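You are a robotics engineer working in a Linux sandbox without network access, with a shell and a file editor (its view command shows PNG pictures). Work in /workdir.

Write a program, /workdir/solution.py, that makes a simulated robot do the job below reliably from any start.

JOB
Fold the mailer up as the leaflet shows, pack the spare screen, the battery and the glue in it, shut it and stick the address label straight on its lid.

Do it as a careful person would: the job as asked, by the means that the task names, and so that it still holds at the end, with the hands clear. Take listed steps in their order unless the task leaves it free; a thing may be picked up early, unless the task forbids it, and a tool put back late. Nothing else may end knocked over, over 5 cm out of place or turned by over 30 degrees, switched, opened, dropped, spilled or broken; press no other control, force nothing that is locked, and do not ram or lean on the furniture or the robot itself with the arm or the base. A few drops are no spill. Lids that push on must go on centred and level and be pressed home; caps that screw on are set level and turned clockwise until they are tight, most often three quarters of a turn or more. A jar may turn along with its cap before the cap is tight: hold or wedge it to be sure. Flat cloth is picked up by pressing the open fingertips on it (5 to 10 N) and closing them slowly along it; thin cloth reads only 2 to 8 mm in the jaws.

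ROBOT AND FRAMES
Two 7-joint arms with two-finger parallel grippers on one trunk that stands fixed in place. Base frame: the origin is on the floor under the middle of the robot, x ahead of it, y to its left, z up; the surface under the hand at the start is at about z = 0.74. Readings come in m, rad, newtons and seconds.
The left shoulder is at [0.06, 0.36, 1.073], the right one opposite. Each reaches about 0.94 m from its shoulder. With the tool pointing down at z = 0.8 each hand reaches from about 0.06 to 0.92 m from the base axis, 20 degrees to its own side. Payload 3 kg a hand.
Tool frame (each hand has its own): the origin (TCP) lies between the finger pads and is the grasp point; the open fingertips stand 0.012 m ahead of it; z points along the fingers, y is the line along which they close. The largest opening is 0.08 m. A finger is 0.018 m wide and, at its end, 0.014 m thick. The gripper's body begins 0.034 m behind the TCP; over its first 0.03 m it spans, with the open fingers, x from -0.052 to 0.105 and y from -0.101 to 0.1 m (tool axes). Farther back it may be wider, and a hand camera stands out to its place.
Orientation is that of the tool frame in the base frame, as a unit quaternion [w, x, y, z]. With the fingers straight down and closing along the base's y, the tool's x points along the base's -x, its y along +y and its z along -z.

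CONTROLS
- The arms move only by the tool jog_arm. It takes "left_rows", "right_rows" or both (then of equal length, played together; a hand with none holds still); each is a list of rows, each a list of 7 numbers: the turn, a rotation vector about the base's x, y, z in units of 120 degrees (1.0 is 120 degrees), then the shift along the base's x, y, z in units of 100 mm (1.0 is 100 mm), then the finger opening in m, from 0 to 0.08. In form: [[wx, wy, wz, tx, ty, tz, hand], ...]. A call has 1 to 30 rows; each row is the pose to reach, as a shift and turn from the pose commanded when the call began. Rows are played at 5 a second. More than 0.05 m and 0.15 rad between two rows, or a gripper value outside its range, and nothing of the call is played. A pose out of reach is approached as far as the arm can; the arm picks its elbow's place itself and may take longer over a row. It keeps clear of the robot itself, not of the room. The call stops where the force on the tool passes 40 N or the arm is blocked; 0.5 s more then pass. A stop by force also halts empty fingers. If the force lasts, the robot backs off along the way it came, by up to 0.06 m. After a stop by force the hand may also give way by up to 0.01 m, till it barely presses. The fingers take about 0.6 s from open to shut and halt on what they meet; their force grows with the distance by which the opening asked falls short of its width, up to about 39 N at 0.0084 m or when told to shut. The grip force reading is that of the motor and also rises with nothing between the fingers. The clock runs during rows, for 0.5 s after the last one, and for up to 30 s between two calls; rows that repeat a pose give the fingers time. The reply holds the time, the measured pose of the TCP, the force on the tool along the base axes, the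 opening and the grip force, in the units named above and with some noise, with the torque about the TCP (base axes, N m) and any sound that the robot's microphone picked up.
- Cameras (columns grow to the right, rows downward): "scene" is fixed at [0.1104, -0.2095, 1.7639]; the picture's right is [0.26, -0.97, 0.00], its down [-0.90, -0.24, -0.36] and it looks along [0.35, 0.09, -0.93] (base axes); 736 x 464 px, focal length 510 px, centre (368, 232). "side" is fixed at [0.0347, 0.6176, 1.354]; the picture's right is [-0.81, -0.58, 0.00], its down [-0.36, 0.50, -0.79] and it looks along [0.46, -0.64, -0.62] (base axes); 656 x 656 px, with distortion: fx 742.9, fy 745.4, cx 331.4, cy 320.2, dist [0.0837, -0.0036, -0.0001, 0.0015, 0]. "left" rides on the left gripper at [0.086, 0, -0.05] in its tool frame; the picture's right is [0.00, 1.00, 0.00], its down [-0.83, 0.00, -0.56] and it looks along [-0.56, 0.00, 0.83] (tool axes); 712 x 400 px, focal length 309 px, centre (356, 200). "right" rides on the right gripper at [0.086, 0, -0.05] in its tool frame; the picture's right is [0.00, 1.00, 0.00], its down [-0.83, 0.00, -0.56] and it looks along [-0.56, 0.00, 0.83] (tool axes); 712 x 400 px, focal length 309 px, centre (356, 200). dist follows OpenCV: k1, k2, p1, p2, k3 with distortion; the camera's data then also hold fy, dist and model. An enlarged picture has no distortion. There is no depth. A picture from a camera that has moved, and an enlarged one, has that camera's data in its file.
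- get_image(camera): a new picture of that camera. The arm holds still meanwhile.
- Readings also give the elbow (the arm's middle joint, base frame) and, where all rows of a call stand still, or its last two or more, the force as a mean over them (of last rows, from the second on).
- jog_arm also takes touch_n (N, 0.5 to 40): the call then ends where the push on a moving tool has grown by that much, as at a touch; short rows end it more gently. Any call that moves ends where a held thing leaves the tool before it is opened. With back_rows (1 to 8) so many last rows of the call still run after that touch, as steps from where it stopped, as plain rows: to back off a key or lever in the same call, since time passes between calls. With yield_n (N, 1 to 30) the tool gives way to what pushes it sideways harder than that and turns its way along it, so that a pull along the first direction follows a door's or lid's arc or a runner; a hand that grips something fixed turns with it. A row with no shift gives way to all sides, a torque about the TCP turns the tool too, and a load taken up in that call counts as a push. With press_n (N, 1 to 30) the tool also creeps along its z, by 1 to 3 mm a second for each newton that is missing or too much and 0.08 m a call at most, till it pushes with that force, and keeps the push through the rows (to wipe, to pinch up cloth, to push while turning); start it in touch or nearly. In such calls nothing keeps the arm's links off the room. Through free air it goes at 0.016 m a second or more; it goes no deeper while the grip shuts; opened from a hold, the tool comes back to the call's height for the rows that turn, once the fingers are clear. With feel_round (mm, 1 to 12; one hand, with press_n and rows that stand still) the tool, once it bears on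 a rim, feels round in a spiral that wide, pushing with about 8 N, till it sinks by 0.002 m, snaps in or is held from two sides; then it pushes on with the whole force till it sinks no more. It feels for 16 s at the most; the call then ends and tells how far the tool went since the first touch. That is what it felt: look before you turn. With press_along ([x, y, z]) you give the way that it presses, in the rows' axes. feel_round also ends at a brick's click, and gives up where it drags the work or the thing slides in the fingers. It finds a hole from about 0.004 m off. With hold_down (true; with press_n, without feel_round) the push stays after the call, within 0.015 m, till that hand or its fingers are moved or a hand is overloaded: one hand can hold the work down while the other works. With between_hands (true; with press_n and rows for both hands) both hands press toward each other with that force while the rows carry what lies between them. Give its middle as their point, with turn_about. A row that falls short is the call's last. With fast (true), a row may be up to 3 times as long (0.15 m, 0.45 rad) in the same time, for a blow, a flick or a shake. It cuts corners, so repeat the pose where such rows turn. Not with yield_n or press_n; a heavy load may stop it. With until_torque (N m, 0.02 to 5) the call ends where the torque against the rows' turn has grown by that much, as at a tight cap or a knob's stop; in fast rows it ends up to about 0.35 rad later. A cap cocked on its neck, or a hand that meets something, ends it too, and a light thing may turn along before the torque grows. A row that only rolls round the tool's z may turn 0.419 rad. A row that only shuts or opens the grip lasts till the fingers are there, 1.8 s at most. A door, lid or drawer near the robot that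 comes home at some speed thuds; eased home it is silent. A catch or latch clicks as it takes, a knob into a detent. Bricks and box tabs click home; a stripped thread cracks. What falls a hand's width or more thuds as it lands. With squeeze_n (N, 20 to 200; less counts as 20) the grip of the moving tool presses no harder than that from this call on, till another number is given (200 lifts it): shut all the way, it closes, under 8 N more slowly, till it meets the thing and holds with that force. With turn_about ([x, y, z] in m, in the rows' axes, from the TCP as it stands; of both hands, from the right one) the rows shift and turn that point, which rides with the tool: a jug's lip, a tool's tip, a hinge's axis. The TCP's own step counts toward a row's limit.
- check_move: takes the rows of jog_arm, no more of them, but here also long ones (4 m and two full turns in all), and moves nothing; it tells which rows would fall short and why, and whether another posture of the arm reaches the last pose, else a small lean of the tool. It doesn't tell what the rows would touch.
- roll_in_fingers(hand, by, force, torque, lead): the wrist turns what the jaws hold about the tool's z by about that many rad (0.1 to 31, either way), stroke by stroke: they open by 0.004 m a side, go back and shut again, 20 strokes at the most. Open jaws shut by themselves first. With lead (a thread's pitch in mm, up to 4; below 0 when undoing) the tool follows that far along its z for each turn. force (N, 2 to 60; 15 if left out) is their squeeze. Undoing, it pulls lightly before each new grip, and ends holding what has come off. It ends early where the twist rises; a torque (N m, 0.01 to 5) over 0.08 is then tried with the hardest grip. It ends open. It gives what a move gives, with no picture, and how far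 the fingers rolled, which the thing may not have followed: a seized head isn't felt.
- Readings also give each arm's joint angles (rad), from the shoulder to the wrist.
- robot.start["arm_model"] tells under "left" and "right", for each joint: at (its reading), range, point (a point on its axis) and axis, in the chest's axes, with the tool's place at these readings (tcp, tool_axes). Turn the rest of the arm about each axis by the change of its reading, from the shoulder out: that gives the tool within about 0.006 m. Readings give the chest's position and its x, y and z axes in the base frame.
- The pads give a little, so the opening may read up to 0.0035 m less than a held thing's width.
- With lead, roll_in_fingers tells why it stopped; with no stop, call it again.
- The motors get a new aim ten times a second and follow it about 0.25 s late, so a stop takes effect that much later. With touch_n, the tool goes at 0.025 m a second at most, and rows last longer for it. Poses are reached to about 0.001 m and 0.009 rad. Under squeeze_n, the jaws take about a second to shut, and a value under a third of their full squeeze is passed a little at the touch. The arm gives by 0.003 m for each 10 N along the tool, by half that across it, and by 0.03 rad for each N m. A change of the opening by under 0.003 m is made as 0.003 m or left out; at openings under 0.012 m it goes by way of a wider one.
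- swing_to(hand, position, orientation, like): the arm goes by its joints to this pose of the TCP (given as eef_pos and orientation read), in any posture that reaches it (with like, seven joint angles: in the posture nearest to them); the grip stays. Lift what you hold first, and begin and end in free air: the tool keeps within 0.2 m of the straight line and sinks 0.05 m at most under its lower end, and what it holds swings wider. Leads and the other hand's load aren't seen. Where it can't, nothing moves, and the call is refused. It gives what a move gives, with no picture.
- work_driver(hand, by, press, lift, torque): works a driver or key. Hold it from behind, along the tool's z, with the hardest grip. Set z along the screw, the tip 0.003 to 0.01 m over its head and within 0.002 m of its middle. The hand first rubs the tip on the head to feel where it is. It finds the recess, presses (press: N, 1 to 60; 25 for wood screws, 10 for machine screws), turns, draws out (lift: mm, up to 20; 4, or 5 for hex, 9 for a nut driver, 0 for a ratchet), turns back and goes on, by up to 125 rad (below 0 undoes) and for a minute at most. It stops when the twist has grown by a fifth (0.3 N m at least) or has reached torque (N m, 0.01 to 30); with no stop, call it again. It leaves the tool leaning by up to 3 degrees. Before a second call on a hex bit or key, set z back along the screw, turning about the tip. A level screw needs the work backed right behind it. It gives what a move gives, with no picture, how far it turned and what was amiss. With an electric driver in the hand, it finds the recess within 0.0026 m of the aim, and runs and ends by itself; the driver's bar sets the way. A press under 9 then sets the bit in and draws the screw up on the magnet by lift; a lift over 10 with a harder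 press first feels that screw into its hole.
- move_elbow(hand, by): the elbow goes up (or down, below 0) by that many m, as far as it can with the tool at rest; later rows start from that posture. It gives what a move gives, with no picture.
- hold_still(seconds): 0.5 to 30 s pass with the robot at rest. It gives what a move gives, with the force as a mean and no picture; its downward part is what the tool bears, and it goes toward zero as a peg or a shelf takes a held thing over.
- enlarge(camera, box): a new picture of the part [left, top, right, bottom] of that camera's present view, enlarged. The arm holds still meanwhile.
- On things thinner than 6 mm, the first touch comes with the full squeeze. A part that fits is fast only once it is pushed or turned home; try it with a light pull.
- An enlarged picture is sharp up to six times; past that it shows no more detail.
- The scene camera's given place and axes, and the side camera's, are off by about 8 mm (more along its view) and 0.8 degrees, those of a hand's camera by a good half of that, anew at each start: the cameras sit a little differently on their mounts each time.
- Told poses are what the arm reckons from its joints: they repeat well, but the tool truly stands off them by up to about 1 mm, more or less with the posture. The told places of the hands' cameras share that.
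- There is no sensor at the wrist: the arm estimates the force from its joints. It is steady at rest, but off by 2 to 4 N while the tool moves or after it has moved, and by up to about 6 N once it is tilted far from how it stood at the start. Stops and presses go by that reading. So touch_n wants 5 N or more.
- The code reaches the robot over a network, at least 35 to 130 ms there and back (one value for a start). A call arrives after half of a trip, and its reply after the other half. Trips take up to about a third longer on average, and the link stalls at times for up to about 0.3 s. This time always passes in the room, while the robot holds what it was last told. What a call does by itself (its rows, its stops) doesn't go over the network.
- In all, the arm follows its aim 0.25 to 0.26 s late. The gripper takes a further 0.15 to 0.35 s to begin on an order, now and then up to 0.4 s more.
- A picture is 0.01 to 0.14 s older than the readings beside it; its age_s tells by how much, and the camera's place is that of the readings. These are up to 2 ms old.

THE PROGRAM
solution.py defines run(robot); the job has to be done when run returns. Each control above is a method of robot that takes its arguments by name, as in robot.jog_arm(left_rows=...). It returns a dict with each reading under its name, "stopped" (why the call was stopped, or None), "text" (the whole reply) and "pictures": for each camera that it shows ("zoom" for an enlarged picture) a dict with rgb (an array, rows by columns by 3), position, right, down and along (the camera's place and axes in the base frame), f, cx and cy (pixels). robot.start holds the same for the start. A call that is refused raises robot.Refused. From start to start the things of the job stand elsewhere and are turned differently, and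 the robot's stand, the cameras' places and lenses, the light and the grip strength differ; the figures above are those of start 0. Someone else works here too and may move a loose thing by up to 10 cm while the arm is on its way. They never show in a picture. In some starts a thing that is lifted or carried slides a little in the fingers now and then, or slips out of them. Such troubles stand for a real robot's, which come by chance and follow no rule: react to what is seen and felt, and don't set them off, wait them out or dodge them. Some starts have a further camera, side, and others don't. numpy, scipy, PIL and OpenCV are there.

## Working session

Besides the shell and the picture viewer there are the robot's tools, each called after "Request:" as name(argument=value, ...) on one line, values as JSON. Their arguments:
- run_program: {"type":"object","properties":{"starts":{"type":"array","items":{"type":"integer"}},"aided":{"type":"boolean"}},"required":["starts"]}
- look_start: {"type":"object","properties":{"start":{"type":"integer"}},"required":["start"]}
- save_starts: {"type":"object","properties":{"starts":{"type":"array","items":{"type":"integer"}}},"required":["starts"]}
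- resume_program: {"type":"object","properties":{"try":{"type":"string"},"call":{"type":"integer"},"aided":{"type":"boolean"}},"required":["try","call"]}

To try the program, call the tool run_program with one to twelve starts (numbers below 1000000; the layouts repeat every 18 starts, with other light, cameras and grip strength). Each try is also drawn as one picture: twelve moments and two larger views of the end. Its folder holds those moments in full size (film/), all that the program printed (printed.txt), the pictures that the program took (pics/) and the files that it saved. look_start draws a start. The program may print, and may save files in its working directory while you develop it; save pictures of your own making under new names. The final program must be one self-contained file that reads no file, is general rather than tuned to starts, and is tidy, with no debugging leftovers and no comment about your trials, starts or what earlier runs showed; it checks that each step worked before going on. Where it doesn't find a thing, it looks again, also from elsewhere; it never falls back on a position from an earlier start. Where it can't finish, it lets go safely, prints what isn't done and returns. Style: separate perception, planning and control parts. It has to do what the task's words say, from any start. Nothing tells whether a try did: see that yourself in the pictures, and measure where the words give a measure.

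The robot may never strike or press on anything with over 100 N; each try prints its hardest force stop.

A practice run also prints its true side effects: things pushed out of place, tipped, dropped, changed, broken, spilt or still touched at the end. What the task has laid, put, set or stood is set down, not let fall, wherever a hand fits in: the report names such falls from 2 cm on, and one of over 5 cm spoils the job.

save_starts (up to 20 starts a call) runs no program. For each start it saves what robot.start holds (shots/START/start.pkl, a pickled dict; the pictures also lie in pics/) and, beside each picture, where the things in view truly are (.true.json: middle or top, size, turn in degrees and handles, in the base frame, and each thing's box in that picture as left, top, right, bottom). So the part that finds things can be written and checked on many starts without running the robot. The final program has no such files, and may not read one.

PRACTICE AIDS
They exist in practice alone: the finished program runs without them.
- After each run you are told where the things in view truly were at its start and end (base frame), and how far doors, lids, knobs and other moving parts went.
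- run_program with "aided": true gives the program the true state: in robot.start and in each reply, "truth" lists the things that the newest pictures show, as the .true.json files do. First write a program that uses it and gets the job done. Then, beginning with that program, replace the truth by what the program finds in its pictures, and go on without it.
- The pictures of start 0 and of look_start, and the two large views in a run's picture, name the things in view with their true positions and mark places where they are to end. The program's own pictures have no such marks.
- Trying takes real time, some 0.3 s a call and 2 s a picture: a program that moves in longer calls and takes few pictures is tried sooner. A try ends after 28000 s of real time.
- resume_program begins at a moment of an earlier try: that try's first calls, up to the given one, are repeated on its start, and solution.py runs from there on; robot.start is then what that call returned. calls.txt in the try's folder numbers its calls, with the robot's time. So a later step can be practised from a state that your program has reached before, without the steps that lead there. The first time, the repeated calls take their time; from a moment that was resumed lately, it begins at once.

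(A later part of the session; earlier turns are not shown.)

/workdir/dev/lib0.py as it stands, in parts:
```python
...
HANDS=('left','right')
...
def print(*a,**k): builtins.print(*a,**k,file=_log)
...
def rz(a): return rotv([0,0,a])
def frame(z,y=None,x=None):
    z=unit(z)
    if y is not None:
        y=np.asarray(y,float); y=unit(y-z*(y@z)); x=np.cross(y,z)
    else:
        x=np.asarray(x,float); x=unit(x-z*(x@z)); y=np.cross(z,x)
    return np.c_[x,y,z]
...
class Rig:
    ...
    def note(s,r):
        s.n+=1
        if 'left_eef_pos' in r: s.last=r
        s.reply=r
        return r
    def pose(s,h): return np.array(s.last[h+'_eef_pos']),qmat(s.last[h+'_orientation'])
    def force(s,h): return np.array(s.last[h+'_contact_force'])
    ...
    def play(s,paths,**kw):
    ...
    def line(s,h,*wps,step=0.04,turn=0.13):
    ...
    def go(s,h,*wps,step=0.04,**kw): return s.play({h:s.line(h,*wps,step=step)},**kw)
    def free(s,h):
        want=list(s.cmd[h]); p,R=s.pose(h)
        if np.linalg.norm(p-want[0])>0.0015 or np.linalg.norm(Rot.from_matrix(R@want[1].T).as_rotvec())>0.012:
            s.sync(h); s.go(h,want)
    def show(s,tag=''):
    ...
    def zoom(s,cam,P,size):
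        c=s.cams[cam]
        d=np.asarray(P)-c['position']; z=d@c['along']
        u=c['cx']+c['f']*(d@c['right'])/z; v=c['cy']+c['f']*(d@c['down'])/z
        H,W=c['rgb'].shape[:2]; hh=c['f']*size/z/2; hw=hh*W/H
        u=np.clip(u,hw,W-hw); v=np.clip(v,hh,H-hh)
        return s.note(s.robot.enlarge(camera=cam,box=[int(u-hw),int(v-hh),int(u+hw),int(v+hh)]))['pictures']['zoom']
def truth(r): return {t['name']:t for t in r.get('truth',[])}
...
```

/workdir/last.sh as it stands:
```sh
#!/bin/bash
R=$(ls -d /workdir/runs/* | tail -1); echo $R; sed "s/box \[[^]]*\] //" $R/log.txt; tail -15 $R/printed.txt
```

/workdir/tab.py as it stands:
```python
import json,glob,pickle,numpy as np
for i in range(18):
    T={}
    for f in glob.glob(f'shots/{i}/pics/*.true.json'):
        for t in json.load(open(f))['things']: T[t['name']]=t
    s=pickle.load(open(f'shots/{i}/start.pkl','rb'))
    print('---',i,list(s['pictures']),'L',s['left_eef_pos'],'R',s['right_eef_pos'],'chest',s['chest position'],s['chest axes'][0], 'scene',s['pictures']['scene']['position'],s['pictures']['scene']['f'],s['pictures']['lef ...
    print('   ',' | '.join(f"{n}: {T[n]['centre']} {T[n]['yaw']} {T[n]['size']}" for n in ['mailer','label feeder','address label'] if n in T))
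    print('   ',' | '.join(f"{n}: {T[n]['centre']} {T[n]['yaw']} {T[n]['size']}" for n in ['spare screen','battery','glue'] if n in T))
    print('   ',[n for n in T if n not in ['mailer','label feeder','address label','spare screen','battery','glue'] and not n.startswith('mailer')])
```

View /workdir/start0/pics/000_scene.png

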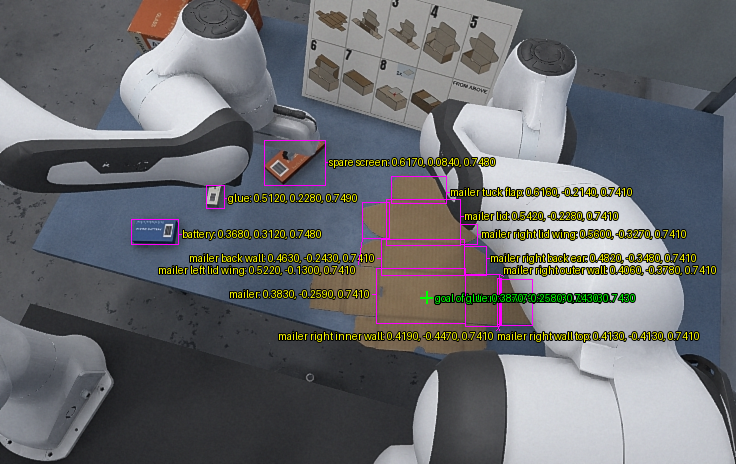

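View /workdir/start0/pics/000_side.png

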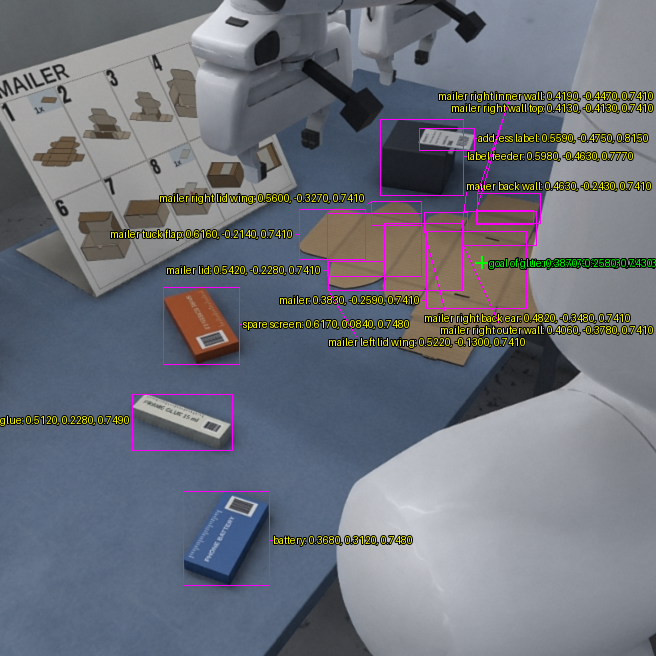

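```bash
cd /workdir; cat dev/e8.py; python tab.py; cat geo.py | head -60; cat shots/1/pics/000_scene.true.json | head -c 3500
```

```text
def run(robot):
    g=Rig(robot); g.cams=robot.start['pictures']
    def locate():
        nonlocal c,M,ex,ey,ez
        m=truth(g.last)['mailer']; c=np.array(m['centre']); c[2]=0.74; M=rz(np.radians(m['yaw'])); ex,ey,ez=M.T
    c=M=ex=ey=ez=None; locate()
    W=lambda x,y,z: c+M@np.array([x,y,z])/1000
    h='right'
    g.go('left',([0.45,0.35,1.0],))
    def ori(phi):
        t=np.radians(phi); z=-np.sin(t)*ey-np.cos(t)*ez; u=np.cos(t)*ey-np.sin(t)*ez
        return frame(z,x=ex),z,u
    def pose(phi,op,ypiv,zpiv,ask=None):
        R,z,u=ori(phi); return (W(30,ypiv,zpiv)-0.012*z-(op/2+0.014)*u,R,op if ask is None else ask)
    for op,sq in ((0.068,0.006),(0.074,0.008)):
        locate()
        y0=-114.5+op*1000+14
        g.go(h,pose(0,op,y0-4,100),pose(-2,op,y0-4,8)); g.go(h,pose(-2,op,y0-4,3.4),step=0.003); g.go(h,pose(-2,op,y0+0.5,3.4),step=0.002); g.show()
        g.go(h,pose(-1,op,y0,-4),step=0.003); g.show('press')
        path=[pose(-1,op,y0,-4,op-sq)]*3+[pose(phi,op-0.002,y0-1,-4,op-sq) for phi in (6,14,22,30,38)]
        g.play({h:path}); g.show(f'{g.last[h+"_opening"]} {g.last[h+"_gripper_force"]}')
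        g.zoom('side',W(0,-50,40),0.3)
        p,R,o=g.cmd[h]
        g.go(h,(p+[0,0,0.012],),step=0.004); g.show('unload')
        p,R,_=g.cmd[h]
        g.go(h,(p,R,0.08),(p,R,0.08),(p,R,0.08)); g.show('open')
        g.go(h,(p+[0,0,0.1],)); g.show('up'); g.free(h)
        if truth(g.last)['mailer front wall']['now']>15: break
    else: return
    def grip(th,op,r=52,dz=0):
        R,z,u=ori(th-90); return (W(30,-49,1.5+dz)-r/1000*z,R,op)
    for goal in (70,90,110,125,125.1):
        locate(); th=truth(g.last)['mailer front wall']['now']; t0=max(th,54)
        g.go(h,grip(t0,0.08,130)); g.go(h,grip(t0,0.08,56),step=0.01); g.show('at')
        g.play({h:[grip(t0,0,56)]*6}); g.show('grip')
        g.play({h:g.line(h,*[grip(a,0,56) for a in np.linspace(t0,goal,14)[1:]])}); g.show(f'goal {goal}')
        if goal==125.1: g.note(robot.hold_still(seconds=10))
        g.play({h:g.line(h,*[grip(a,0,56) for a in np.linspace(goal,goal-15,4)[1:]])})
        g.play({h:[grip(goal-15,0.06,56)]*5}); g.show('open')
        g.go(h,grip(goal-15,0.06,130))
    g.note(robot.hold_still(seconds=20)); g.show('20 s')
--- 0 ['scene', 'right', 'left', 'side'] L [0.4812, 0.0633, 1.0219] R [0.5578, -0.3124, 0.9875] chest [0.0, 0.0001, 1.073] [1.0, 0.0004, 0.0] scene [ 0.1104 -0.2095  1.7639] 510.3 309.0 (400, 712, 3)
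    mailer: [0.383, -0.259, 0.741] -79.0 [0.176, 0.098, 0.003] | label feeder: [0.598, -0.463, 0.777] -72.0 [0.12, 0.118, 0.075] | address label: [0.559, -0.475, 0.815] -72.0 [0.06, 0.085, 0.0]
    spare screen: [0.617, 0.084, 0.748] 152.0 [0.132, 0.058, 0.016] | battery: [0.368, 0.312, 0.748] -76.0 [0.085, 0.048, 0.016] | glue: [0.512, 0.228, 0.749] -170.0 [0.115, 0.024, 0.018]
    []
--- 1 ['scene', 'right', 'left', 'side'] L [0.5147, 0.1907, 1.0012] R [0.4969, -0.2514, 1.0454] chest [0.0001, -0.0, 1.0731] [1.0, 0.0004, 0.0] scene [ 0.3881 -0.148   1.8269] 532.3 309.0 (400, 712, 3)
    mailer: [0.484, -0.069, 0.741] -106.0 [0.176, 0.098, 0.003] | address label: [0.508, -0.504, 0.815] -70.0 [0.06, 0.085, 0.0]
    spare screen: [0.687, 0.115, 0.748] 41.0 [0.132, 0.058, 0.016] | battery: [0.476, 0.242, 0.748] 47.0 [0.085, 0.048, 0.016] | glue: [0.771, 0.228, 0.749] 178.0 [0.115, 0.024, 0.018]
    []
--- 2 ['scene', 'right', 'left', 'side'] L [0.5557, 0.2773, 1.0778] R [0.5342, -0.2332, 0.9872] chest [-0.0001, 0.0001, 1.073] [1.0, 0.0004, 0.0] scene [ 0.3757 -0.2141  1.8037] 351.5 309.0 (400, 712, 3)
    mailer: [0.545, -0.087, 0.741] -106.0 [0.176, 0.098, 0.003] | label feeder: [0.587, -0.379, 0.777] -57.0 [0.12, 0.118, 0.075] | address label: [0.553, -0.402, 0.815] -57.0 [0.06, 0.085, 0.0]
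    spare screen: [0.489, 0.268, 0.748] -91.0 [0.132, 0.058, 0.016] | battery: [0.759, 0.155, 0.748] 168.0 [0.085, 0.048, 0.016] | glue: [0.662, 0.393, 0.749] 37.0 [0.115, 0.024, 0.018]
    []
--- 3 ['scene', 'right', 'left', 'side'] L [0.4786, 0.2096, 1.0833] R [0.5185, -0.1907, 1.06] chest [-0.0, -0.0, 1.0729] [1.0, 0.0, 0.0] scene [0.6664 0.1662 2.1847] 554.1 309.0 (400, 712, 3)
    mailer: [0.685, -0.036, 0.741] 130.0 [0.176, 0.098, 0.003] | address label: [0.53, -0.467, 0.815] -95.0 [0.06, 0.085, 0.0]
    spare screen: [0.485, 0.183, 0.748] 38.0 [0.132, 0.058, 0.016] | battery: [0.709, 0.174, 0.748] -41.0 [0.085, 0.048, 0.016] | glue: [0.554, 0.331, 0.749] -89.0 [0.115, 0.024, 0.018]
    []
--- 4 ['scene', 'right', 'left', 'side'] L [0.5405, 0.2285, 1.0271] R [0.4888, -0.1599, 0.9825] chest [-0.0001, -0.0, 1.0729] [1.0, 0.0004, 0.0] scene [0.333  0.0218 1.8047] 349.2 309.0 (400, 712, 3)
    mailer: [0.56, -0.055, 0.741] -9.0 [0.176, 0.098, 0.003] | address label: [0.508, -0.436, 0.815] -61.0 [0.06, 0.085, 0.0]
    spare screen: [0.46, 0.245, 0.748] 136.0 [0.132, 0.058, 0.016] | battery: [0.589, 0.327, 0.748] 67.0 [0.085, 0.048, 0.016] | glue: [0.672, 0.209, 0.749] -19.0 [0.115, 0.024, 0.018]
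    []
--- 5 ['scene', 'right', 'left', 'side'] L [0.6303, 0.2239, 0.986] R [0.6121, -0.2695, 1.0372] chest [0.0002, 0.0001, 1.073] [1.0, 0.0, 0.0] scene [ 0.2293 -0.073   1.7784] 484.2 309.0 (400, 712, 3)
    mailer: [0.67, -0.112, 0.741] 68.0 [0.176, 0.098, 0.003] | label feeder: [0.616, -0.401, 0.777] -112.0 [0.12, 0.118, 0.075] | address label: [0.578, -0.385, 0.815] -112.0 [0.06, 0.085, 0.0]
    spare screen: [0.399, 0.184, 0.748] -177.0 [0.132, 0.058, 0.016] | battery: [0.572, 0.224, 0.748] 61.0 [0.085, 0.048, 0.016] | glue: [0.724, 0.252, 0.749] 98.0 [0.115, 0.024, 0.018]
    []
--- 6 ['scene', 'right', 'left', 'side'] L [0.6372, 0.1807, 1.079] R [0.58, -0.2338, 1.0114] chest [-0.0, -0.0, 1.073] [1.0, 0.0004, 0.0] scene [0.2119 0.1187 2.0989] 637.4 309.0 (400, 712, 3)
    mailer: [0.531, -0.107, 0.741] -126.0 [0.176, 0.098, 0.003] | address label: [0.657, -0.429, 0.815] -108.0 [0.06, 0.085, 0.0]
    spare screen: [0.491, 0.115, 0.748] -160.0 [0.132, 0.058, 0.016] | battery: [0.584, 0.305, 0.748] 9.0 [0.085, 0.048, 0.016] | glue: [0.658, 0.202, 0.749] 57.0 [0.115, 0.024, 0.018]
    []
--- 7 ['scene', 'right', 'left', 'side'] L [0.5772, 0.1275, 1.0638] R [0.4534, -0.2588, 1.034] chest [0.0, 0.0, 1.0728] [1.0, 0.0, 0.0] scene [0.4665 0.0984 2.1626] 585.7 309.0 (400, 712, 3)
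    mailer: [0.464, -0.197, 0.741] -74.0 [0.176, 0.098, 0.003] | address label: [0.627, -0.396, 0.815] -88.0 [0.06, 0.085, 0.0]
    spare screen: [0.684, 0.207, 0.748] 54.0 [0.132, 0.058, 0.016] | battery: [0.449, 0.296, 0.748] -163.0 [0.085, 0.048, 0.016] | glue: [0.647, 0.075, 0.749] -172.0 [0.115, 0.024, 0.018]
    []
--- 8 ['scene', 'right', 'left', 'side'] L [0.5903, 0.2476, 0.9776] R [0.4968, -0.2462, 1.0293] chest [0.0, 0.0001, 1.073] [1.0, 0.0004, 0.0] scene [0.2327 0.1679 1.7728] 383.3 309.0 (400, 712, 3)
    mailer: [0.467, -0.15, 0.741] -29.0 [0.176, 0.098, 0.003] | label feeder: [0.442, -0.459, 0.777] -104.0 [0.12, 0.118, 0.075] | address label: [0.402, -0.449, 0.815] -104.0 [0.06, 0.085, 0.0]
    spare screen: [0.279, 0.196, 0.748] 94.0 [0.132, 0.058, 0.016] | battery: [0.417, 0.206, 0.748] 31.0 [0.085, 0.048, 0.016] | glue: [0.527, 0.197, 0.749] -110.0 [0.115, 0.024, 0.018]
    ['sealed ampelvo carton']
--- 9 ['scene', 'right', 'left', 'side'] L [0.5823, 0.3214, 1.0653] R [0.5328, -0.1139, 1.0117] chest [0.0002, 0.0, 1.0729] [1.0, 0.0004, 0.0] scene [0.5559 0.1385 1.8211] 369.3 309.0 (400, 712, 3)
    mailer: [0.473, -0.015, 0.741] 127.0 [0.176, 0.098, 0.003] | address label: [0.606, -0.382, 0.815] -84.0 [0.06, 0.085, 0.0]
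    spare screen: [0.601, 0.174, 0.748] -12.0 [0.132, 0.058, 0.016] | battery: [0.47, 0.315, 0.748] 137.0 [0.085, 0.048, 0.016] | glue: [0.648, 0.372, 0.749] -92.0 [0.115, 0.024, 0.018]
    []
--- 10 ['scene', 'right', 'left', 'side'] L [0.4739, 0.3387, 0.9954] R [0.6723, -0.1327, 1.055] chest [-0.0001, 0.0, 1.0729] [1.0, 0.0, 0.0] scene [0.1867 0.2081 1.8314] 484.9 309.0 (400, 712, 3)
    mailer: [0.455, 0.001, 0.741] -151.0 [0.176, 0.098, 0.003] | address label: [0.389, -0.336, 0.815] -65.0 [0.06, 0.085, 0.0]
    spare screen: [0.39, 0.249, 0.748] -26.0 [0.132, 0.058, 0.016] | battery: [0.448, 0.439, 0.748] 153.0 [0.085, 0.048, 0.016] | glue: [0.692, 0.268, 0.749] -177.0 [0.115, 0.024, 0.018]
    []
--- 11 ['scene', 'right', 'left', 'side'] L [0.5219, 0.4511, 1.0695] R [0.5005, -0.116, 1.0035] chest [0.0002, 0.0001, 1.073] [1.0, 0.0004, 0.0] scene [ 0.1112 -0.1893  2.1411] 637.4 309.0 (400, 712, 3)
    mailer: [0.534, 0.073, 0.741] -117.0 [0.176, 0.098, 0.003] | address label: [0.608, -0.403, 0.815] -68.0 [0.06, 0.085, 0.0]
    spare screen: [0.478, 0.383, 0.748] -152.0 [0.132, 0.058, 0.016] | battery: [0.749, 0.369, 0.748] -127.0 [0.085, 0.048, 0.016] | glue: [0.65, 0.398, 0.749] -78.0 [0.115, 0.024, 0.018]
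    []
--- 12 ['scene', 'right', 'left', 'side'] L [0.5971, 0.2356, 0.993] R [0.5208, -0.2393, 1.0448] chest [0.0001, 0.0, 1.0732] [1.0, 0.0, 0.0] scene [ 0.3069 -0.0565  1.7979] 449.0 309.0 (400, 712, 3)
    mailer: [0.465, -0.097, 0.741] -114.0 [0.176, 0.098, 0.003] | address label: [0.615, -0.414, 0.815] -86.0 [0.06, 0.085, 0.0]
    spare screen: [0.432, 0.197, 0.748] 148.0 [0.132, 0.058, 0.016] | battery: [0.435, 0.334, 0.748] 138.0 [0.085, 0.048, 0.016] | glue: [0.598, 0.205, 0.749] 23.0 [0.115, 0.024, 0.018]
    []
--- 13 ['scene', 'right', 'left', 'side'] L [0.5481, 0.4039, 0.9939] R [0.5047, -0.1313, 0.9778] chest [-0.0001, 0.0002, 1.073] [1.0, 0.0, 0.0] scene [0.108  0.1563 2.1388] 637.4 309.0 (400, 712, 3)
    mailer: [0.496, 0.03, 0.741] 63.0 [0.176, 0.098, 0.003] | label feeder: [0.547, -0.347, 0.777] -72.0 [0.12, 0.118, 0.075] | address label: [0.508, -0.359, 0.815] -72.0 [0.06, 0.085, 0.0]
    spare screen: [0.421, 0.281, 0.748] -41.0 [0.132, 0.058, 0.016] | battery: [0.619, 0.418, 0.748] -108.0 [0.085, 0.048, 0.016] | glue: [0.695, 0.252, 0.749] -63.0 [0.115, 0.024, 0.018]
    []
--- 14 ['scene', 'right', 'left', 'side'] L [0.482, 0.44, 1.0421] R [0.6518, -0.1186, 1.0624] chest [-0.0002, 0.0, 1.073] [1.0, 0.0, 0.0] scene [ 0.3992 -0.1107  1.8484] 566.2 309.0 (400, 712, 3)
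    mailer: [0.449, 0.106, 0.741] -86.0 [0.176, 0.098, 0.003] | label feeder: [0.628, -0.32, 0.777] -82.0 [0.12, 0.118, 0.075] | address label: [0.588, -0.326, 0.815] -82.0 [0.06, 0.085, 0.0]
    spare screen: [0.583, 0.398, 0.748] -55.0 [0.132, 0.058, 0.016] | battery: [0.48, 0.523, 0.748] -6.0 [0.085, 0.048, 0.016] | glue: [0.7, 0.265, 0.749] -145.0 [0.115, 0.024, 0.018]
    []
--- 15 ['scene', 'right', 'left', 'side'] L [0.5335, 0.3215, 1.0371] R [0.5152, -0.1559, 1.0191] chest [0.0001, -0.0, 1.073] [1.0, 0.0, 0.0] scene [0.283  0.3383 2.1762] 555.1 309.0 (400, 712, 3)
    mailer: [0.611, 0.008, 0.741] 71.0 [0.176, 0.098, 0.003] | label feeder: [0.625, -0.33, 0.777] -112.0 [0.12, 0.118, 0.075] | address label: [0.587, -0.315, 0.815] -112.0 [0.06, 0.085, 0.0]
    spare screen: [0.547, 0.543, 0.748] -43.0 [0.132, 0.058, 0.016] | battery: [0.782, 0.215, 0.748] -11.0 [0.085, 0.048, 0.016] | glue: [0.699, 0.396, 0.749] -160.0 [0.115, 0.024, 0.018]
    []
--- 16 ['scene', 'right', 'left', 'side'] L [0.5077, 0.1785, 1.0409] R [0.6103, -0.2867, 0.9935] chest [0.0001, 0.0001, 1.073] [1.0, 0.0, 0.0] scene [ 0.2871 -0.2582  1.7542] 582.8 309.0 (400, 712, 3)
    mailer: [0.447, -0.078, 0.741] -98.0 [0.176, 0.098, 0.003] | label feeder: [0.545, -0.416, 0.777] -121.0 [0.12, 0.118, 0.075] | address label: [0.511, -0.395, 0.815] -121.0 [0.06, 0.085, 0.0]
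    spare screen: [0.584, 0.296, 0.748] 4.0 [0.132, 0.058, 0.016] | battery: [0.446, 0.33, 0.748] 143.0 [0.085, 0.048, 0.016] | glue: [0.721, 0.075, 0.749] 79.0 [0.115, 0.024, 0.018]
    []
--- 17 ['scene', 'right', 'left', 'side'] L [0.5907, 0.3559, 0.9836] R [0.494, -0.184, 0.9825] chest [0.0001, -0.0001, 1.0731] [1.0, 0.0004, 0.0] scene [0.3651 0.0496 1.789 ] 390.6 309.0 (400, 712, 3)
    mailer: [0.612, -0.018, 0.741] 143.0 [0.176, 0.098, 0.003] | address label: [0.722, -0.404, 0.815] -76.0 [0.06, 0.085, 0.0]
    spare screen: [0.541, 0.242, 0.748] -32.0 [0.132, 0.058, 0.016] | battery: [0.493, 0.343, 0.748] -179.0 [0.085, 0.048, 0.016] | glue: [0.694, 0.16, 0.749] 12.0 [0.115, 0.024, 0.018]
    []
import json,glob,numpy as np,collections
D=collections.defaultdict(list)
for i in range(18):
    T={}
    for f in glob.glob(f'shots/{i}/pics/*.true.json'):
        for t in json.load(open(f))['things']: T[t['name']]=t
    m=T['mailer'];a=np.radians(m['yaw']);R=np.array([[np.cos(a),-np.sin(a)],[np.sin(a),np.cos(a)]]);c=np.array(m['centre'][:2])
    for n,t in T.items():
        if n.startswith('mailer') and 'pivot' in t:
            D[n].append(np.r_[R.T@(np.array(t['pivot'][:2])-c),R.T@(np.array(t['centre'][:2])-c),R.T@(np.array(t['handles'][0][:2])-c) if 'handles' in t else [0,0]])
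for n in sorted(D): print(n,len(D[n]),np.round(np.mean(D[n],0)*1000,1),np.round(np.std(D[n],0)*1000,1))
{"time_s": 0.0, "things": [{"name": "mailer", "centre": [0.484, -0.069, 0.741], "size": [0.176, 0.098, 0.003], "yaw": -106.0, "tilt": 0, "foot_top_z": [0.74, 0.743], "box": [282, 234, 375, 296]}, {"name": "spare screen", "centre": [0.687, 0.115, 0.748], "size": [0.132, 0.058, 0.016], "yaw": 41.0, "tilt": 0, "foot_top_z": [0.74, 0.756], "box": [198, 147, 264, 210]}, {"name": "mailer inside", "top": [0.488, -0.07, 0.743], "size": [0.132, 0.071], "yaw": -106.0}, {"name": "battery", "centre": [0.476, 0.242, 0.748], "size": [0.085, 0.048, 0.016], "yaw": 47.0, "tilt": 0, "foot_top_z": [0.74, 0.756], "box": [151, 264, 201, 308]}, {"name": "glue", "centre": [0.771, 0.228, 0.749], "size": [0.115, 0.024, 0.018], "yaw": 178.0, "tilt": 0, "foot_top_z": [0.74, 0.758], "box": [167, 118, 182, 174]}, {"name": "address label", "centre": [0.508, -0.504, 0.815], "size": [0.06, 0.085, 0.0], "yaw": -70.0, "tilt": 0, "foot_top_z": [0.814, 0.816], "box": [525, 198, 573, 250]}, {"name": "mailer left inner wall", "centre": [0.538, 0.115, 0.741], "handles": [[0.545, 0.138, 0.741]], "moves": "turns", "axis": [0.96, -0.28, 0.0], "pivot": [0.529, 0.085, 0.741], "now": -0.0, "shut_open": [90.0, 0.0], "box": [218, 226, 257, 274]}, {"name": "mailer left wall top", "centre": [0.528, 0.081, 0.741], "moves": "turns", "axis": [0.96, -0.28, 0.0], "pivot": [0.527, 0.078, 0.741], "now": -0.0, "shut_open": [90.0, 0.0], "box": [248, 230, 260, 274]}, {"name": "mailer left outer wall", "centre": [0.518, 0.047, 0.741], "moves": "turns", "axis": [0.96, -0.28, 0.0], "pivot": [0.509, 0.016, 0.741], "now": -0.0, "shut_open": [90.0, 0.0], "box": [250, 228, 291, 282]}, {"name": "mailer left front ear", "centre": [0.437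, 0.056, 0.741], "handles": [[0.445, 0.069, 0.741]], "moves": "turns", "axis": [0.96, -0.28, 0.0], "pivot": [0.429, 0.036, 0.741], "now": -0.0, "shut_open": [90.0, 0.0], "box": [257, 280, 283, 312]}, {"name": "mailer right wall top", "centre": [0.44, -0.219, 0.741], "moves": "turns", "axis": [-0.96, 0.28, 0.0], "pivot": [0.441, -0.216, 0.741], "now": -0.0, "shut_open": [90.0, 0.0]}, {"name": "mailer right back ear", "centre": [0.531, -0.194, 0.741], "handles": [[0.523, -0.208, 0.741]], "moves": "turns", "axis": [-0.96, 0.28, 0.0], "pivot": [0.539, -0.174, 0.741], "now": 0.0, "shut_open": [90.0, 0.0], "box": [374, 238, 398, 251]}, {"name": "mailer right inner wall", "centre": [0.43, -0.253, 0.741], "handles": [[0.423, -0.276, 0.741]], "moves": "turns", "axis": [-0.96, 0.28, 0.0], "pivot": [0.439, -0.223, 0.741], "now": -0.0, "shut_open": [90.0, 0.0]}, {"name": "mailer right outer wall", "centre": [0.45, -0.185, 0.741], "moves": "turns", "axis": [-0.96, 0.28, 0.0], "pivot": [0.459, -0.154, 0.741], "now": -0.0, "shut_open": [90.0, 0.0], "box": [372, 249, 394, 266]}, {"name": "mailer left back ear", "centre": [0.591, 0.01, 0.741], "handles": [[0.592, 0.026, 0.741]], "moves": "turns", "axis": [0.96, -0.28, 0.0], "pivot": [0.587, -0.011, 0.741], "now": 0.0, "shut_open": [90.0, 0.0], "box": [272, 204, 298, 233]}, {"name": "mailer right lid wing", "centre": [0.61, -0.211, 0.741], "handles": [[0.611, -0.237, 0.741]], "moves": "turns", "axis": [-0.96, 0.28, 0.0], "pivot": [0.616, -0.188, 0.741], "now": 0.0, "shut_open": [90.0, 0.0], "box": [377, 177, 407, 207]}]}
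```

```bash
cd /workdir; cat > dev/e9.py <<'E'
def run(robot):
    g=Rig(robot); g.cams=robot.start['pictures']
    def locate():
        nonlocal c,M,ex,ey,ez
        m=truth(g.last)['mailer']; c=np.array(m['centre']); c[2]=0.74; M=rz(np.radians(m['yaw'])); ex,ey,ez=M.T
    c=M=ex=ey=ez=None; locate()
    W=lambda x,y,z: c+M@np.array([x,y,z])/1000
    X=25
    def ori(psi):   # lean toward +y by psi
        t=np.radians(psi); z=-np.sin(t)*ey-np.cos(t)*ez; u=np.cos(t)*ey-np.sin(t)*ez
        return frame(z,x=-ex),z,u
    def pad(y,zz,psi,side=-1,op=0.08):  # lower pad edge of the finger on side
        R,z,u=ori(psi); return (W(X,y,zz)-0.012*z-side*op/2*u,R,op)
    g.play({'left':g.line('left',pad(285,150,3,1),pad(280,15,3,1)),'right':g.line('right',pad(-125,150,-3),pad(-122,15,-3))}); g.show()
    g.play({'left':g.line('left',pad(275,0.9,2.5,1),step=0.004),'right':g.line('right',pad(-119,0.9,-2.5),step=0.004)}); g.show()
    g.play({'left':g.line('left',pad(267,0.9,2.5,1),step=0.002),'right':g.line('right',pad(-111,0.9,-2.5),step=0.002)}); g.show('preload')
    def arc(th,pre=4):
        t=np.radians(th); r=66-pre
        y=-49-r*np.cos(t)-0.6*np.sin(t); z=1.5+r*np.sin(t)-0.6*np.cos(t)
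        psi=np.degrees(np.arcsin((z-3)/94)) if z>3 else -2.5*(3-z)/2.1
        return pad(y,z,psi)
    g.play({'right':[arc(a) for a in (3,8,15,22,29,36)]}); g.show('36')
    g.zoom('side',W(0,-60,30),0.3)
    g.play({'right':[arc(36,p) for p in (0,-5,-12)]}); g.show('rel')
    p,R,_=g.cmd['right']; q=g.cmd['left'][0]
    g.play({'right':g.line('right',(p+[0,0,0.1]-0.02*ey,)),'left':g.line('left',(q+0.01*ey,),(q+[0,0,0.15]+0.05*ey,))}); g.show('up')
    h='right'; g.free(h)
    if truth(g.last)['mailer front wall']['now']<10: return
    X=30
    def grip(th,op,r=52,dz=0):
        R,z,u=ori(th-90); return (W(X,-49,1.5+dz)-r/1000*z,R,op)
    locate()
    g.go(h,pad(-140,100,-42),pad(-135,11,-42)); g.go(h,pad(-100,11,-42),step=0.008); g.show('under')
    g.zoom('side',W(0,-60,30),0.3)
    g.play({h:[(a,b,0.08-0.008*(i+1)) for i,(a,b,_) in enumerate(g.line(h,grip(50,0,56),step=0.004)[:10])]+[grip(50,0,56)]*4}); g.show('gripped')
    t0=50
    for goal in (70,90,110,125,125.1):
        if goal>70:
            locate(); th=truth(g.last)['mailer front wall']['now']; t0=max(th,54)
            g.go(h,grip(t0,0.06,130)); g.go(h,grip(t0,0.06,56),step=0.01)
            g.play({h:[grip(t0,0,56)]*6}); g.show('grip')
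        g.play({h:g.line(h,*[grip(a,0,56) for a in np.linspace(t0,goal,10)[1:]])}); g.show(f'goal {goal}')
        if goal==125.1: g.note(robot.hold_still(seconds=10))
        g.play({h:g.line(h,*[grip(a,0,56) for a in np.linspace(goal,goal-12,4)[1:]])})
        g.play({h:[grip(goal-12,0.06,56)]*5}); g.show('open')
        g.go(h,grip(goal-12,0.06,130))
    g.note(robot.hold_still(seconds=20)); g.show('20 s')
E
cat dev/lib0.py dev/e9.py > solution.py
```

```text
(no output)
```

Request:
run_program(starts=[8], aided=true)

```text
start 8: the program ran to its end; ended at 10 s after 7 calls; force stops 0; side effects: none; picture: runs/019_start8/film.png
truly, at the start (base frame, m): mailer middle [0.467, -0.15, 0.741], turned -29.0 degrees; spare screen middle [0.279, 0.196, 0.748], turned 94.0 degrees; mailer inside top [0.469, -0.147, 0.743], turned -29.0 degrees; battery middle [0.417, 0.206, 0.748], turned 31.0 degrees; glue middle [0.527, 0.197, 0.749], turned -110.0 degrees; address label middle [0.402, -0.449, 0.815], turned -104.0 degrees; mailer right front ear middle [0.522, -0.271, 0.741], turned to -0.0 degrees (shut 90.0, open 0.0); mailer front wall middle [0.428, -0.222, 0.741], turned to 0.0 degrees (shut 90.0, open 0.0); mailer right outer wall middle [0.573, -0.208, 0.741], turned to -0.0 degrees (shut 90.0, open 0.0); mailer tuck flap middle [0.58, 0.058, 0.741], turned to -0.0 degrees (shut 90.0, open 0.0); sealed ampelvo carton middle [0.817, 0.335, 0.791], turned -92.0 degrees; mailer right wall top middle [0.604, -0.225, 0.741], turned to -0.0 degrees (shut 90.0, open 0.0); mailer right inner wall middle [0.635, -0.242, 0.741], turned to -0.0 degrees (shut 90.0, open 0.0); mailer right back ear middle [0.598, -0.131, 0.741], turned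 to 0.0 degrees (shut 90.0, open 0.0); mailer back wall middle [0.506, -0.079, 0.741], turned to -0.0 degrees (shut 90.0, open 0.0); label feeder middle [0.442, -0.459, 0.777], turned -104.0 degrees
truly, at the end (base frame, m): mailer middle [0.466, -0.152, 0.741], turned -29.0 degrees; spare screen middle [0.279, 0.196, 0.748], turned 94.0 degrees; mailer inside top [0.468, -0.149, 0.743], turned -29.0 degrees; battery middle [0.417, 0.206, 0.748], turned 31.0 degrees; glue middle [0.527, 0.197, 0.749], turned -110.0 degrees; address label middle [0.402, -0.449, 0.815], turned -104.0 degrees; mailer front wall middle [0.427, -0.223, 0.742], turned to 0.1 degrees (shut 90.0, open 0.0); mailer right front ear middle [0.521, -0.273, 0.742], turned to 0.0 degrees (shut 90.0, open 0.0); mailer tuck flap middle [0.58, 0.056, 0.742], turned to -0.0 degrees (shut 90.0, open 0.0); mailer right outer wall middle [0.572, -0.21, 0.742], turned to 0.0 degrees (shut 90.0, open 0.0); mailer left front ear middle [0.334, -0.171, 0.742], turned to 0.0 degrees (shut 90.0, open 0.0); mailer lid middle [0.543, -0.01, 0.742], turned to 0.0 degrees (shut 90.0, open 0.0); mailer right wall top middle [0.603, -0.227, 0.742], turned to -0.0 degrees (shut 90.0, open 0.0); mailer right lid wing middle [0.631, -0.059, 0.742], turned to 0.0 degrees (shut 90.0, open 0.0); mailer left outer wall middle [0.36, -0.094, 0.742], turned to 0.0 degrees (shut 90.0, open 0.0); mailer back wall middle [0.505, -0.08, 0.741], turned to -0.0 degrees (shut 90.0, open 0.0)
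truly, parts that move: mailer right front ear turns from 90 (shut) to 0 (open) degrees: -0 at the start, -0 to -0 on the way, 0 at the end; mailer front wall turns from 90 (shut) to 0 (open) degrees: 0 at the start, 0 to 0.1 on the way, 0.1 at the end; mailer right outer wall turns from 90 (shut) to 0 (open) degrees: -0 at the start, -0 to -0 on the way, 0 at the end; mailer tuck flap turns from 90 (shut) to 0 (open) degrees: -0 at the start, -0 to -0 on the way, -0 at the end; mailer right wall top turns from 90 (shut) to 0 (open) degrees: -0 at the start, -0 to -0 on the way, -0 at the end; mailer right inner wall turns from 90 (shut) to 0 (open) degrees: -0 at the start, -0 to -0 on the way, -0 at the end; mailer right back ear turns from 90 (shut) to 0 (open) degrees: 0 at the start, 0 to 0 on the way, 0 at the end; mailer back wall turns from 90 (shut) to 0 (open) degrees: -0 at the start, -0 to -0 on the way, -0 at the end
```

```bash
cd /workdir; ./last.sh
```

```text
/workdir/runs/019_start8
#1 t=2.6  | l e0.7/0.3 F1,-1,-1 | r e0.5/0.2 F-1,-0,-1 | -29.0 tilt 0 
#2 t=4.0  | l e0.9/0.2 F2,-2,0 | r e0.5/0.2 F-0,0,1 | -29.0 tilt 0 
#3 t=5.5 preload | l e1.9/0.2 F2,1,-1 | r e1.3/0.2 F-3,-4,0 | -29.0 tilt 0 
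#4 t=7.3 36 | l e0.6/0.2 F0,-2,-0 | r e0.5/0.3 F-2,-0,1 | -29.0 tilt 0 
#6 t=8.6 rel | l e0.6/0.2 F0,-2,1 | r e0.8/0.2 F0,2,-1 | -29.0 tilt 0 
#7 t=10.2 up | l e0.4/0.2 F2,-1,-2 | r e0.4/0.2 F0,1,-1 | -29.0 tilt 0 
```

```bash
cd /workdir; cat > dev/e10.py <<'E'
def run(robot):
    g=Rig(robot); g.cams=robot.start['pictures']
    def locate():
        nonlocal c,M,ex,ey,ez
        m=truth(g.last)['mailer']; c=np.array(m['centre']); c[2]=0.74; M=rz(np.radians(m['yaw'])); ex,ey,ez=M.T
    c=M=ex=ey=ez=None; locate()
    W=lambda x,y,z: c+M@np.array([x,y,z])/1000
    X=25
    def ori(psi):   # lean toward +y by psi
        t=np.radians(psi); z=-np.sin(t)*ey-np.cos(t)*ez; u=np.cos(t)*ey-np.sin(t)*ez
        return frame(z,x=-ex),z,u
    def pad(y,zz,psi,side=-1,op=0.08):  # lower pad edge of the finger on side
        R,z,u=ori(psi); return (W(X,y,zz)-0.012*z-side*op/2*u,R,op)
    def face(y,zz,side,off=9):
        return (W(X,y+side*off,zz+12),frame(-ez,x=side*ey),0.0)
    def back(y,zz,side):
        return (W(X,y+side*14,zz+12),frame(-ez,x=-ex),0.0)
    def rep(tag):
        o=[]
        for h in HANDS:
            p,R=g.pose(h); o.append(f"{h[0]} e{(M.T@(p-g.cmd[h][0]))*1000} F{M.T@g.force(h)} op{g.last[h+'_opening']}")
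        print(tag,' | '.join(o),truth(g.last)['mailer']['centre'])
    np.set_printoptions(precision=1)
    for name,f in (('pad',lambda y,z,s:pad(y,z,2.5*s,s)),('back',back),('face',face)):
        g.play({'left':g.line('left',f(280,40,1),f(278,8,1)),'right':g.line('right',f(-124,40,-1),f(-122,8,-1))})
        for h in HANDS: g.free(h)
        z=0.6 if name=='pad' else 0.1
        g.play({'left':g.line('left',f(273,z,1),step=0.004),'right':g.line('right',f(-117,z,-1),step=0.004)}); rep(name)
        for d in (0,1,2,3,4,5,6,7,8):
            r=g.play({'left':[f(271-d,z,1)]*3,'right':[f(-115+d,z,-1)]*3}); rep(f'{name} {d}')
            if r['stopped']: break
        g.zoom('side',W(X,271,10),0.08)
        g.play({'left':g.line('left',f(280,2,1),f(280,40,1),step=0.005),'right':g.line('right',f(-124,2,-1),f(-124,40,-1),step=0.005)})
        locate()
E
cat dev/lib0.py dev/e10.py > solution.py
```

```text
(no output)
```

Request:
run_program(starts=[8], aided=true)

```text
start 8: the program ran to its end; ended at 52 s after 39 calls; force stops 0; side effects: none; picture: runs/020_start8/film.png
truly, at the start (base frame, m): mailer middle [0.467, -0.15, 0.741], turned -29.0 degrees; spare screen middle [0.279, 0.196, 0.748], turned 94.0 degrees; mailer inside top [0.469, -0.147, 0.743], turned -29.0 degrees; battery middle [0.417, 0.206, 0.748], turned 31.0 degrees; glue middle [0.527, 0.197, 0.749], turned -110.0 degrees; address label middle [0.402, -0.449, 0.815], turned -104.0 degrees; mailer right front ear middle [0.522, -0.271, 0.741], turned to -0.0 degrees (shut 90.0, open 0.0); mailer front wall middle [0.428, -0.222, 0.741], turned to 0.0 degrees (shut 90.0, open 0.0); mailer right outer wall middle [0.573, -0.208, 0.741], turned to -0.0 degrees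 (shut 90.0, open 0.0); mailer tuck flap middle [0.58, 0.058, 0.741], turned to -0.0 degrees (shut 90.0, open 0.0); sealed ampelvo carton middle [0.817, 0.335, 0.791], turned -92.0 degrees; mailer right wall top middle [0.604, -0.225, 0.741], turned to -0.0 degrees (shut 90.0, open 0.0); mailer right inner wall middle [0.635, -0.242, 0.741], turned to -0.0 degrees (shut 90.0, open 0.0); mailer right back ear middle [0.598, -0.131, 0.741], turned to 0.0 degrees (shut 90.0, open 0.0); mailer back wall middle [0.506, -0.079, 0.741], turned to -0.0 degrees (shut 90.0, open 0.0); label feeder middle [0.442, -0.459, 0.777], turned -104.0 degrees
truly, at the end (base frame, m): mailer middle [0.467, -0.149, 0.742], turned -28.0 degrees; spare screen middle [0.279, 0.196, 0.748], turned 94.0 degrees; mailer inside top [0.469, -0.145, 0.743], turned -28.0 degrees; battery middle [0.417, 0.206, 0.748], turned 31.0 degrees; glue middle [0.527, 0.197, 0.749], turned -110.0 degrees; address label middle [0.402, -0.449, 0.815], turned -104.0 degrees; mailer tuck flap middle [0.58, 0.06, 0.742], turned to -0.0 degrees (shut 90.0, open 0.0); mailer front wall middle [0.429, -0.22, 0.742], turned to -0.0 degrees (shut 90.0, open 0.0); mailer right front ear middle [0.523, -0.27, 0.742], turned to 0.0 degrees (shut 90.0, open 0.0); mailer lid middle [0.544, -0.007, 0.742], turned to 0.0 degrees (shut 90.0, open 0.0); mailer left front ear middle [0.335, -0.169, 0.742], turned to 0.0 degrees (shut 90.0, open 0.0); mailer right lid wing middle [0.632, -0.055, 0.742], turned to 0.0 degrees (shut 90.0, open 0.0); mailer right outer wall middle [0.574, -0.206, 0.742], turned to 0.0 degrees (shut 90.0, open 0.0); label feeder middle [0.442, -0.459, 0.777], turned -104.0 degrees; mailer left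 lid wing middle [0.455, 0.04, 0.742], turned to 0.0 degrees (shut 90.0, open 0.0); mailer right wall top middle [0.605, -0.223, 0.742], turned to -0.0 degrees (shut 90.0, open 0.0)
truly, parts that move: mailer right front ear turns from 90 (shut) to 0 (open) degrees: -0 at the start, -0 to -0 on the way, 0 at the end; mailer front wall turns from 90 (shut) to 0 (open) degrees: 0 at the start, 0 to 0 on the way, -0 at the end; mailer right outer wall turns from 90 (shut) to 0 (open) degrees: -0 at the start, -0 to -0 on the way, 0 at the end; mailer tuck flap turns from 90 (shut) to 0 (open) degrees: -0 at the start, -0 to -0 on the way, -0 at the end; mailer right wall top turns from 90 (shut) to 0 (open) degrees: -0 at the start, -0 to -0 on the way, -0 at the end; mailer right inner wall turns from 90 (shut) to 0 (open) degrees: -0 at the start, -0 to -0 on the way, -0 at the end; mailer right back ear turns from 90 (shut) to 0 (open) degrees: 0 at the start, 0 to 0 on the way, 0 at the end; mailer back wall turns from 90 (shut) to 0 (open) degrees: -0 at the start, -0 to -0 on the way, 0 at the end
```

```bash
cd /workdir; ./last.sh
```

```text
/workdir/runs/020_start8
pad l e[-0.   0.5  0.7] F[ 3.3 -0.7  0.9] op0.0799 | r e[ 0.2 -0.1  0.4] F[-1.6 -0.8  2.6] op0.0799 [0.467, -0.15, 0.741]
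pad 0 l e[-0.1  1.   0.8] F[1.9 0.5 2.4] op0.0799 | r e[-0.3 -0.4  0.4] F[-1.9 -1.9 -0.2] op0.0799 [0.467, -0.15, 0.741]
pad 1 l e[-0.3  0.6  0.6] F[2.5 0.8 2. ] op0.0799 | r e[-0.2 -0.1  0.6] F[-2.3 -2.7 -0.6] op0.0799 [0.467, -0.15, 0.741]
pad 2 l e[-0.   0.4  0.4] F[1.6 1.2 2.8] op0.0799 | r e[ 0.3 -0.3  0.2] F[-2.6 -2.8 -0.5] op0.0799 [0.467, -0.15, 0.742]
pad 3 l e[0.1 1.1 0.4] F[1.5 1.3 3.3] op0.0799 | r e[ 0.2 -0.   0.4] F[-1.7 -3.3  0.2] op0.0799 [0.468, -0.149, 0.742]
pad 4 l e[-0.   1.9  0.4] F[2.9 2.9 2.6] op0.0799 | r e[-0.  -0.9  0.3] F[-1.7 -6.1  0.7] op0.0799 [0.467, -0.149, 0.742]
pad 5 l e[0.1 2.9 0.3] F[2.7 5.4 2.6] op0.0799 | r e[ 0.1 -1.8  0.2] F[-1.8 -7.9  1.4] op0.0799 [0.467, -0.149, 0.742]
pad 6 l e[0.3 3.9 0.5] F[1.1 6.5 3.4] op0.0799 | r e[-0.1 -2.7  0.2] F[-1.1 -9.2  1.5] op0.0799 [0.467, -0.149, 0.742]
pad 7 l e[0.2 4.8 0.5] F[2.8 8.2 1.3] op0.0799 | r e[-0.  -3.7  0.1] F[ -1.9 -11.2   2. ] op0.0799 [0.467, -0.149, 0.742]
pad 8 l e[0.4 5.8 0.4] F[ 2.3 10.1  2.9] op0.0799 | r e[ 0.  -4.6 -0.1] F[ -1.3 -14.    2.8] op0.0799 [0.467, -0.149, 0.742]
back l e[-0.   0.7  0.8] F[0.2 0.  2.1] op0.0 | r e[0.2 0.4 0.3] F[-0.4  0.3  0.9] op0.0 [0.467, -0.15, 0.742]
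back 0 l e[ 0.5 -0.9  0.9] F[ 0.  -0.7  3.2] op0.0 | r e[-0.4 -0.   0.2] F[-0.5 -1.  -0.1] op0.0 [0.467, -0.15, 0.742]
back 1 l e[ 0.3 -0.3  0.8] F[1.8 0.4 2.9] op0.0 | r e[ 0.4 -0.3  0.3] F[-1.  -0.8 -0.3] op0.0 [0.467, -0.15, 0.742]
back 2 l e[-0.   0.3  0.7] F[-0.3  0.9  3.5] op0.0 | r e[0.2 0.  0.2] F[-0.9 -0.7 -1. ] op0.0 [0.467, -0.15, 0.742]
back 3 l e[0.1 0.9 0.7] F[0.  1.8 3.7] op0.0 | r e[-0.1  0.7  0.4] F[-0.7 -1.3 -0.6] op0.0 [0.467, -0.149, 0.742]
back 4 l e[0.  1.  0.8] F[1.3 2.7 3.4] op0.0 | r e[-0.1 -0.8  0.4] F[-1.  -3.1 -0.6] op0.0 [0.467, -0.149, 0.742]
back 5 l e[0.  2.  0.9] F[-0.5  4.6  4.1] op0.0 | r e[-0.1 -1.3  0.4] F[-2.  -7.1  0.3] op0.0 [0.467, -0.149, 0.742]
back 6 l e[0.  3.  0.9] F[1.3 6.1 3.3] op0.0 | r e[-0.3 -2.1  0.4] F[-1.1 -8.5  0.6] op0.0 [0.467, -0.149, 0.742]
back 7 l e[0.  4.  0.9] F[-0.9  7.3  4.1] op0.0 | r e[-0.4 -2.9  0.4] F[ -1.5 -10.7   1.1] op0.0 [0.467, -0.149, 0.742]
back 8 l e[0.  5.  0.9] F[1.  8.7 3.4] op0.0 | r e[ 0.1 -3.7  0.5] F[ -2.7 -12.5   1.5] op0.0 [0.467, -0.149, 0.742]
face l e[-0.1 -0.3  0.7] F[ 2.6 -1.5  1.6] op0.0 | r e[0.1 0.  0.2] F[-0.9 -0.9  0.4] op0.0 [0.467, -0.15, 0.742]
face 0 l e[-0.3  0.2  0.5] F[3.4 0.7 2.1] op0.0 | r e[-0.4  0.4  0.5] F[-0.3 -1.8  0.5] op0.0 [0.467, -0.15, 0.742]
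face 1 l e[-0.1  0.4  0.6] F[2.2 0.7 2.8] op0.0 | r e[ 0.3 -0.   0.5] F[-1.  -1.5  0. ] op0.0 [0.467, -0.15, 0.742]
face 2 l e[0.1 0.6 0.6] F[2.3 0.6 3. ] op0.0 | r e[0.1 0.3 0.5] F[-0.8 -1.   0.1] op0.0 [0.467, -0.149, 0.742]
face 3 l e[-0.1  0.9  0.6] F[4.3 1.6 2.5] op0.0 | r e[-0.1 -0.3  0.4] F[-0.2 -3.7  0.2] op0.0 [0.467, -0.149, 0.742]
face 4 l e[-0.1  1.9  0.6] F[4.5 2.6 2.5] op0.0 | r e[-0.1 -1.3  0.4] F[-0.  -4.7  0.5] op0.0 [0.467, -0.149, 0.742]
face 5 l e[-0.   2.9  0.6] F[4.  5.  2.6] op0.0 | r e[ 0.  -2.2  0.4] F[ 0.2 -8.3  1.3] op0.0 [0.467, -0.149, 0.742]
face 6 l e[-0.1  3.8  0.6] F[3.8 7.5 2.8] op0.0 | r e[-0.  -3.1  0.4] F[ -1.3 -10.4   2.2] op0.0 [0.467, -0.149, 0.742]
face 7 l e[-0.1  4.8  0.7] F[3.8 7.6 2.6] op0.0 | r e[-0.1 -4.   0.4] F[ -0.8 -13.8   3. ] op0.0 [0.467, -0.149, 0.742]
face 8 l e[-0.1  5.8  0.7] F[ 3.3 10.   2.9] op0.0 | r e[-0.1 -5.   0.4] F[ -0.7 -14.    2.9] op0.0 [0.467, -0.149, 0.742]
```

```bash
cd /workdir; sed -i 's/pad(267,0.9,2.5,1)/pad(262,0.7,2.5,1)/; s/pad(-111,0.9,-2.5)/pad(-107.5,0.7,-2.5)/; s/def arc(th,pre=4)/def arc(th,pre=5.5)/; s/r=66-pre/r=64-pre/; s/for p in (0,-5,-12)/for p in (0,-6,-14)/' dev/e9.py; cat dev/lib0.py dev/e9.py > solution.py
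```

```text
(no output)
```

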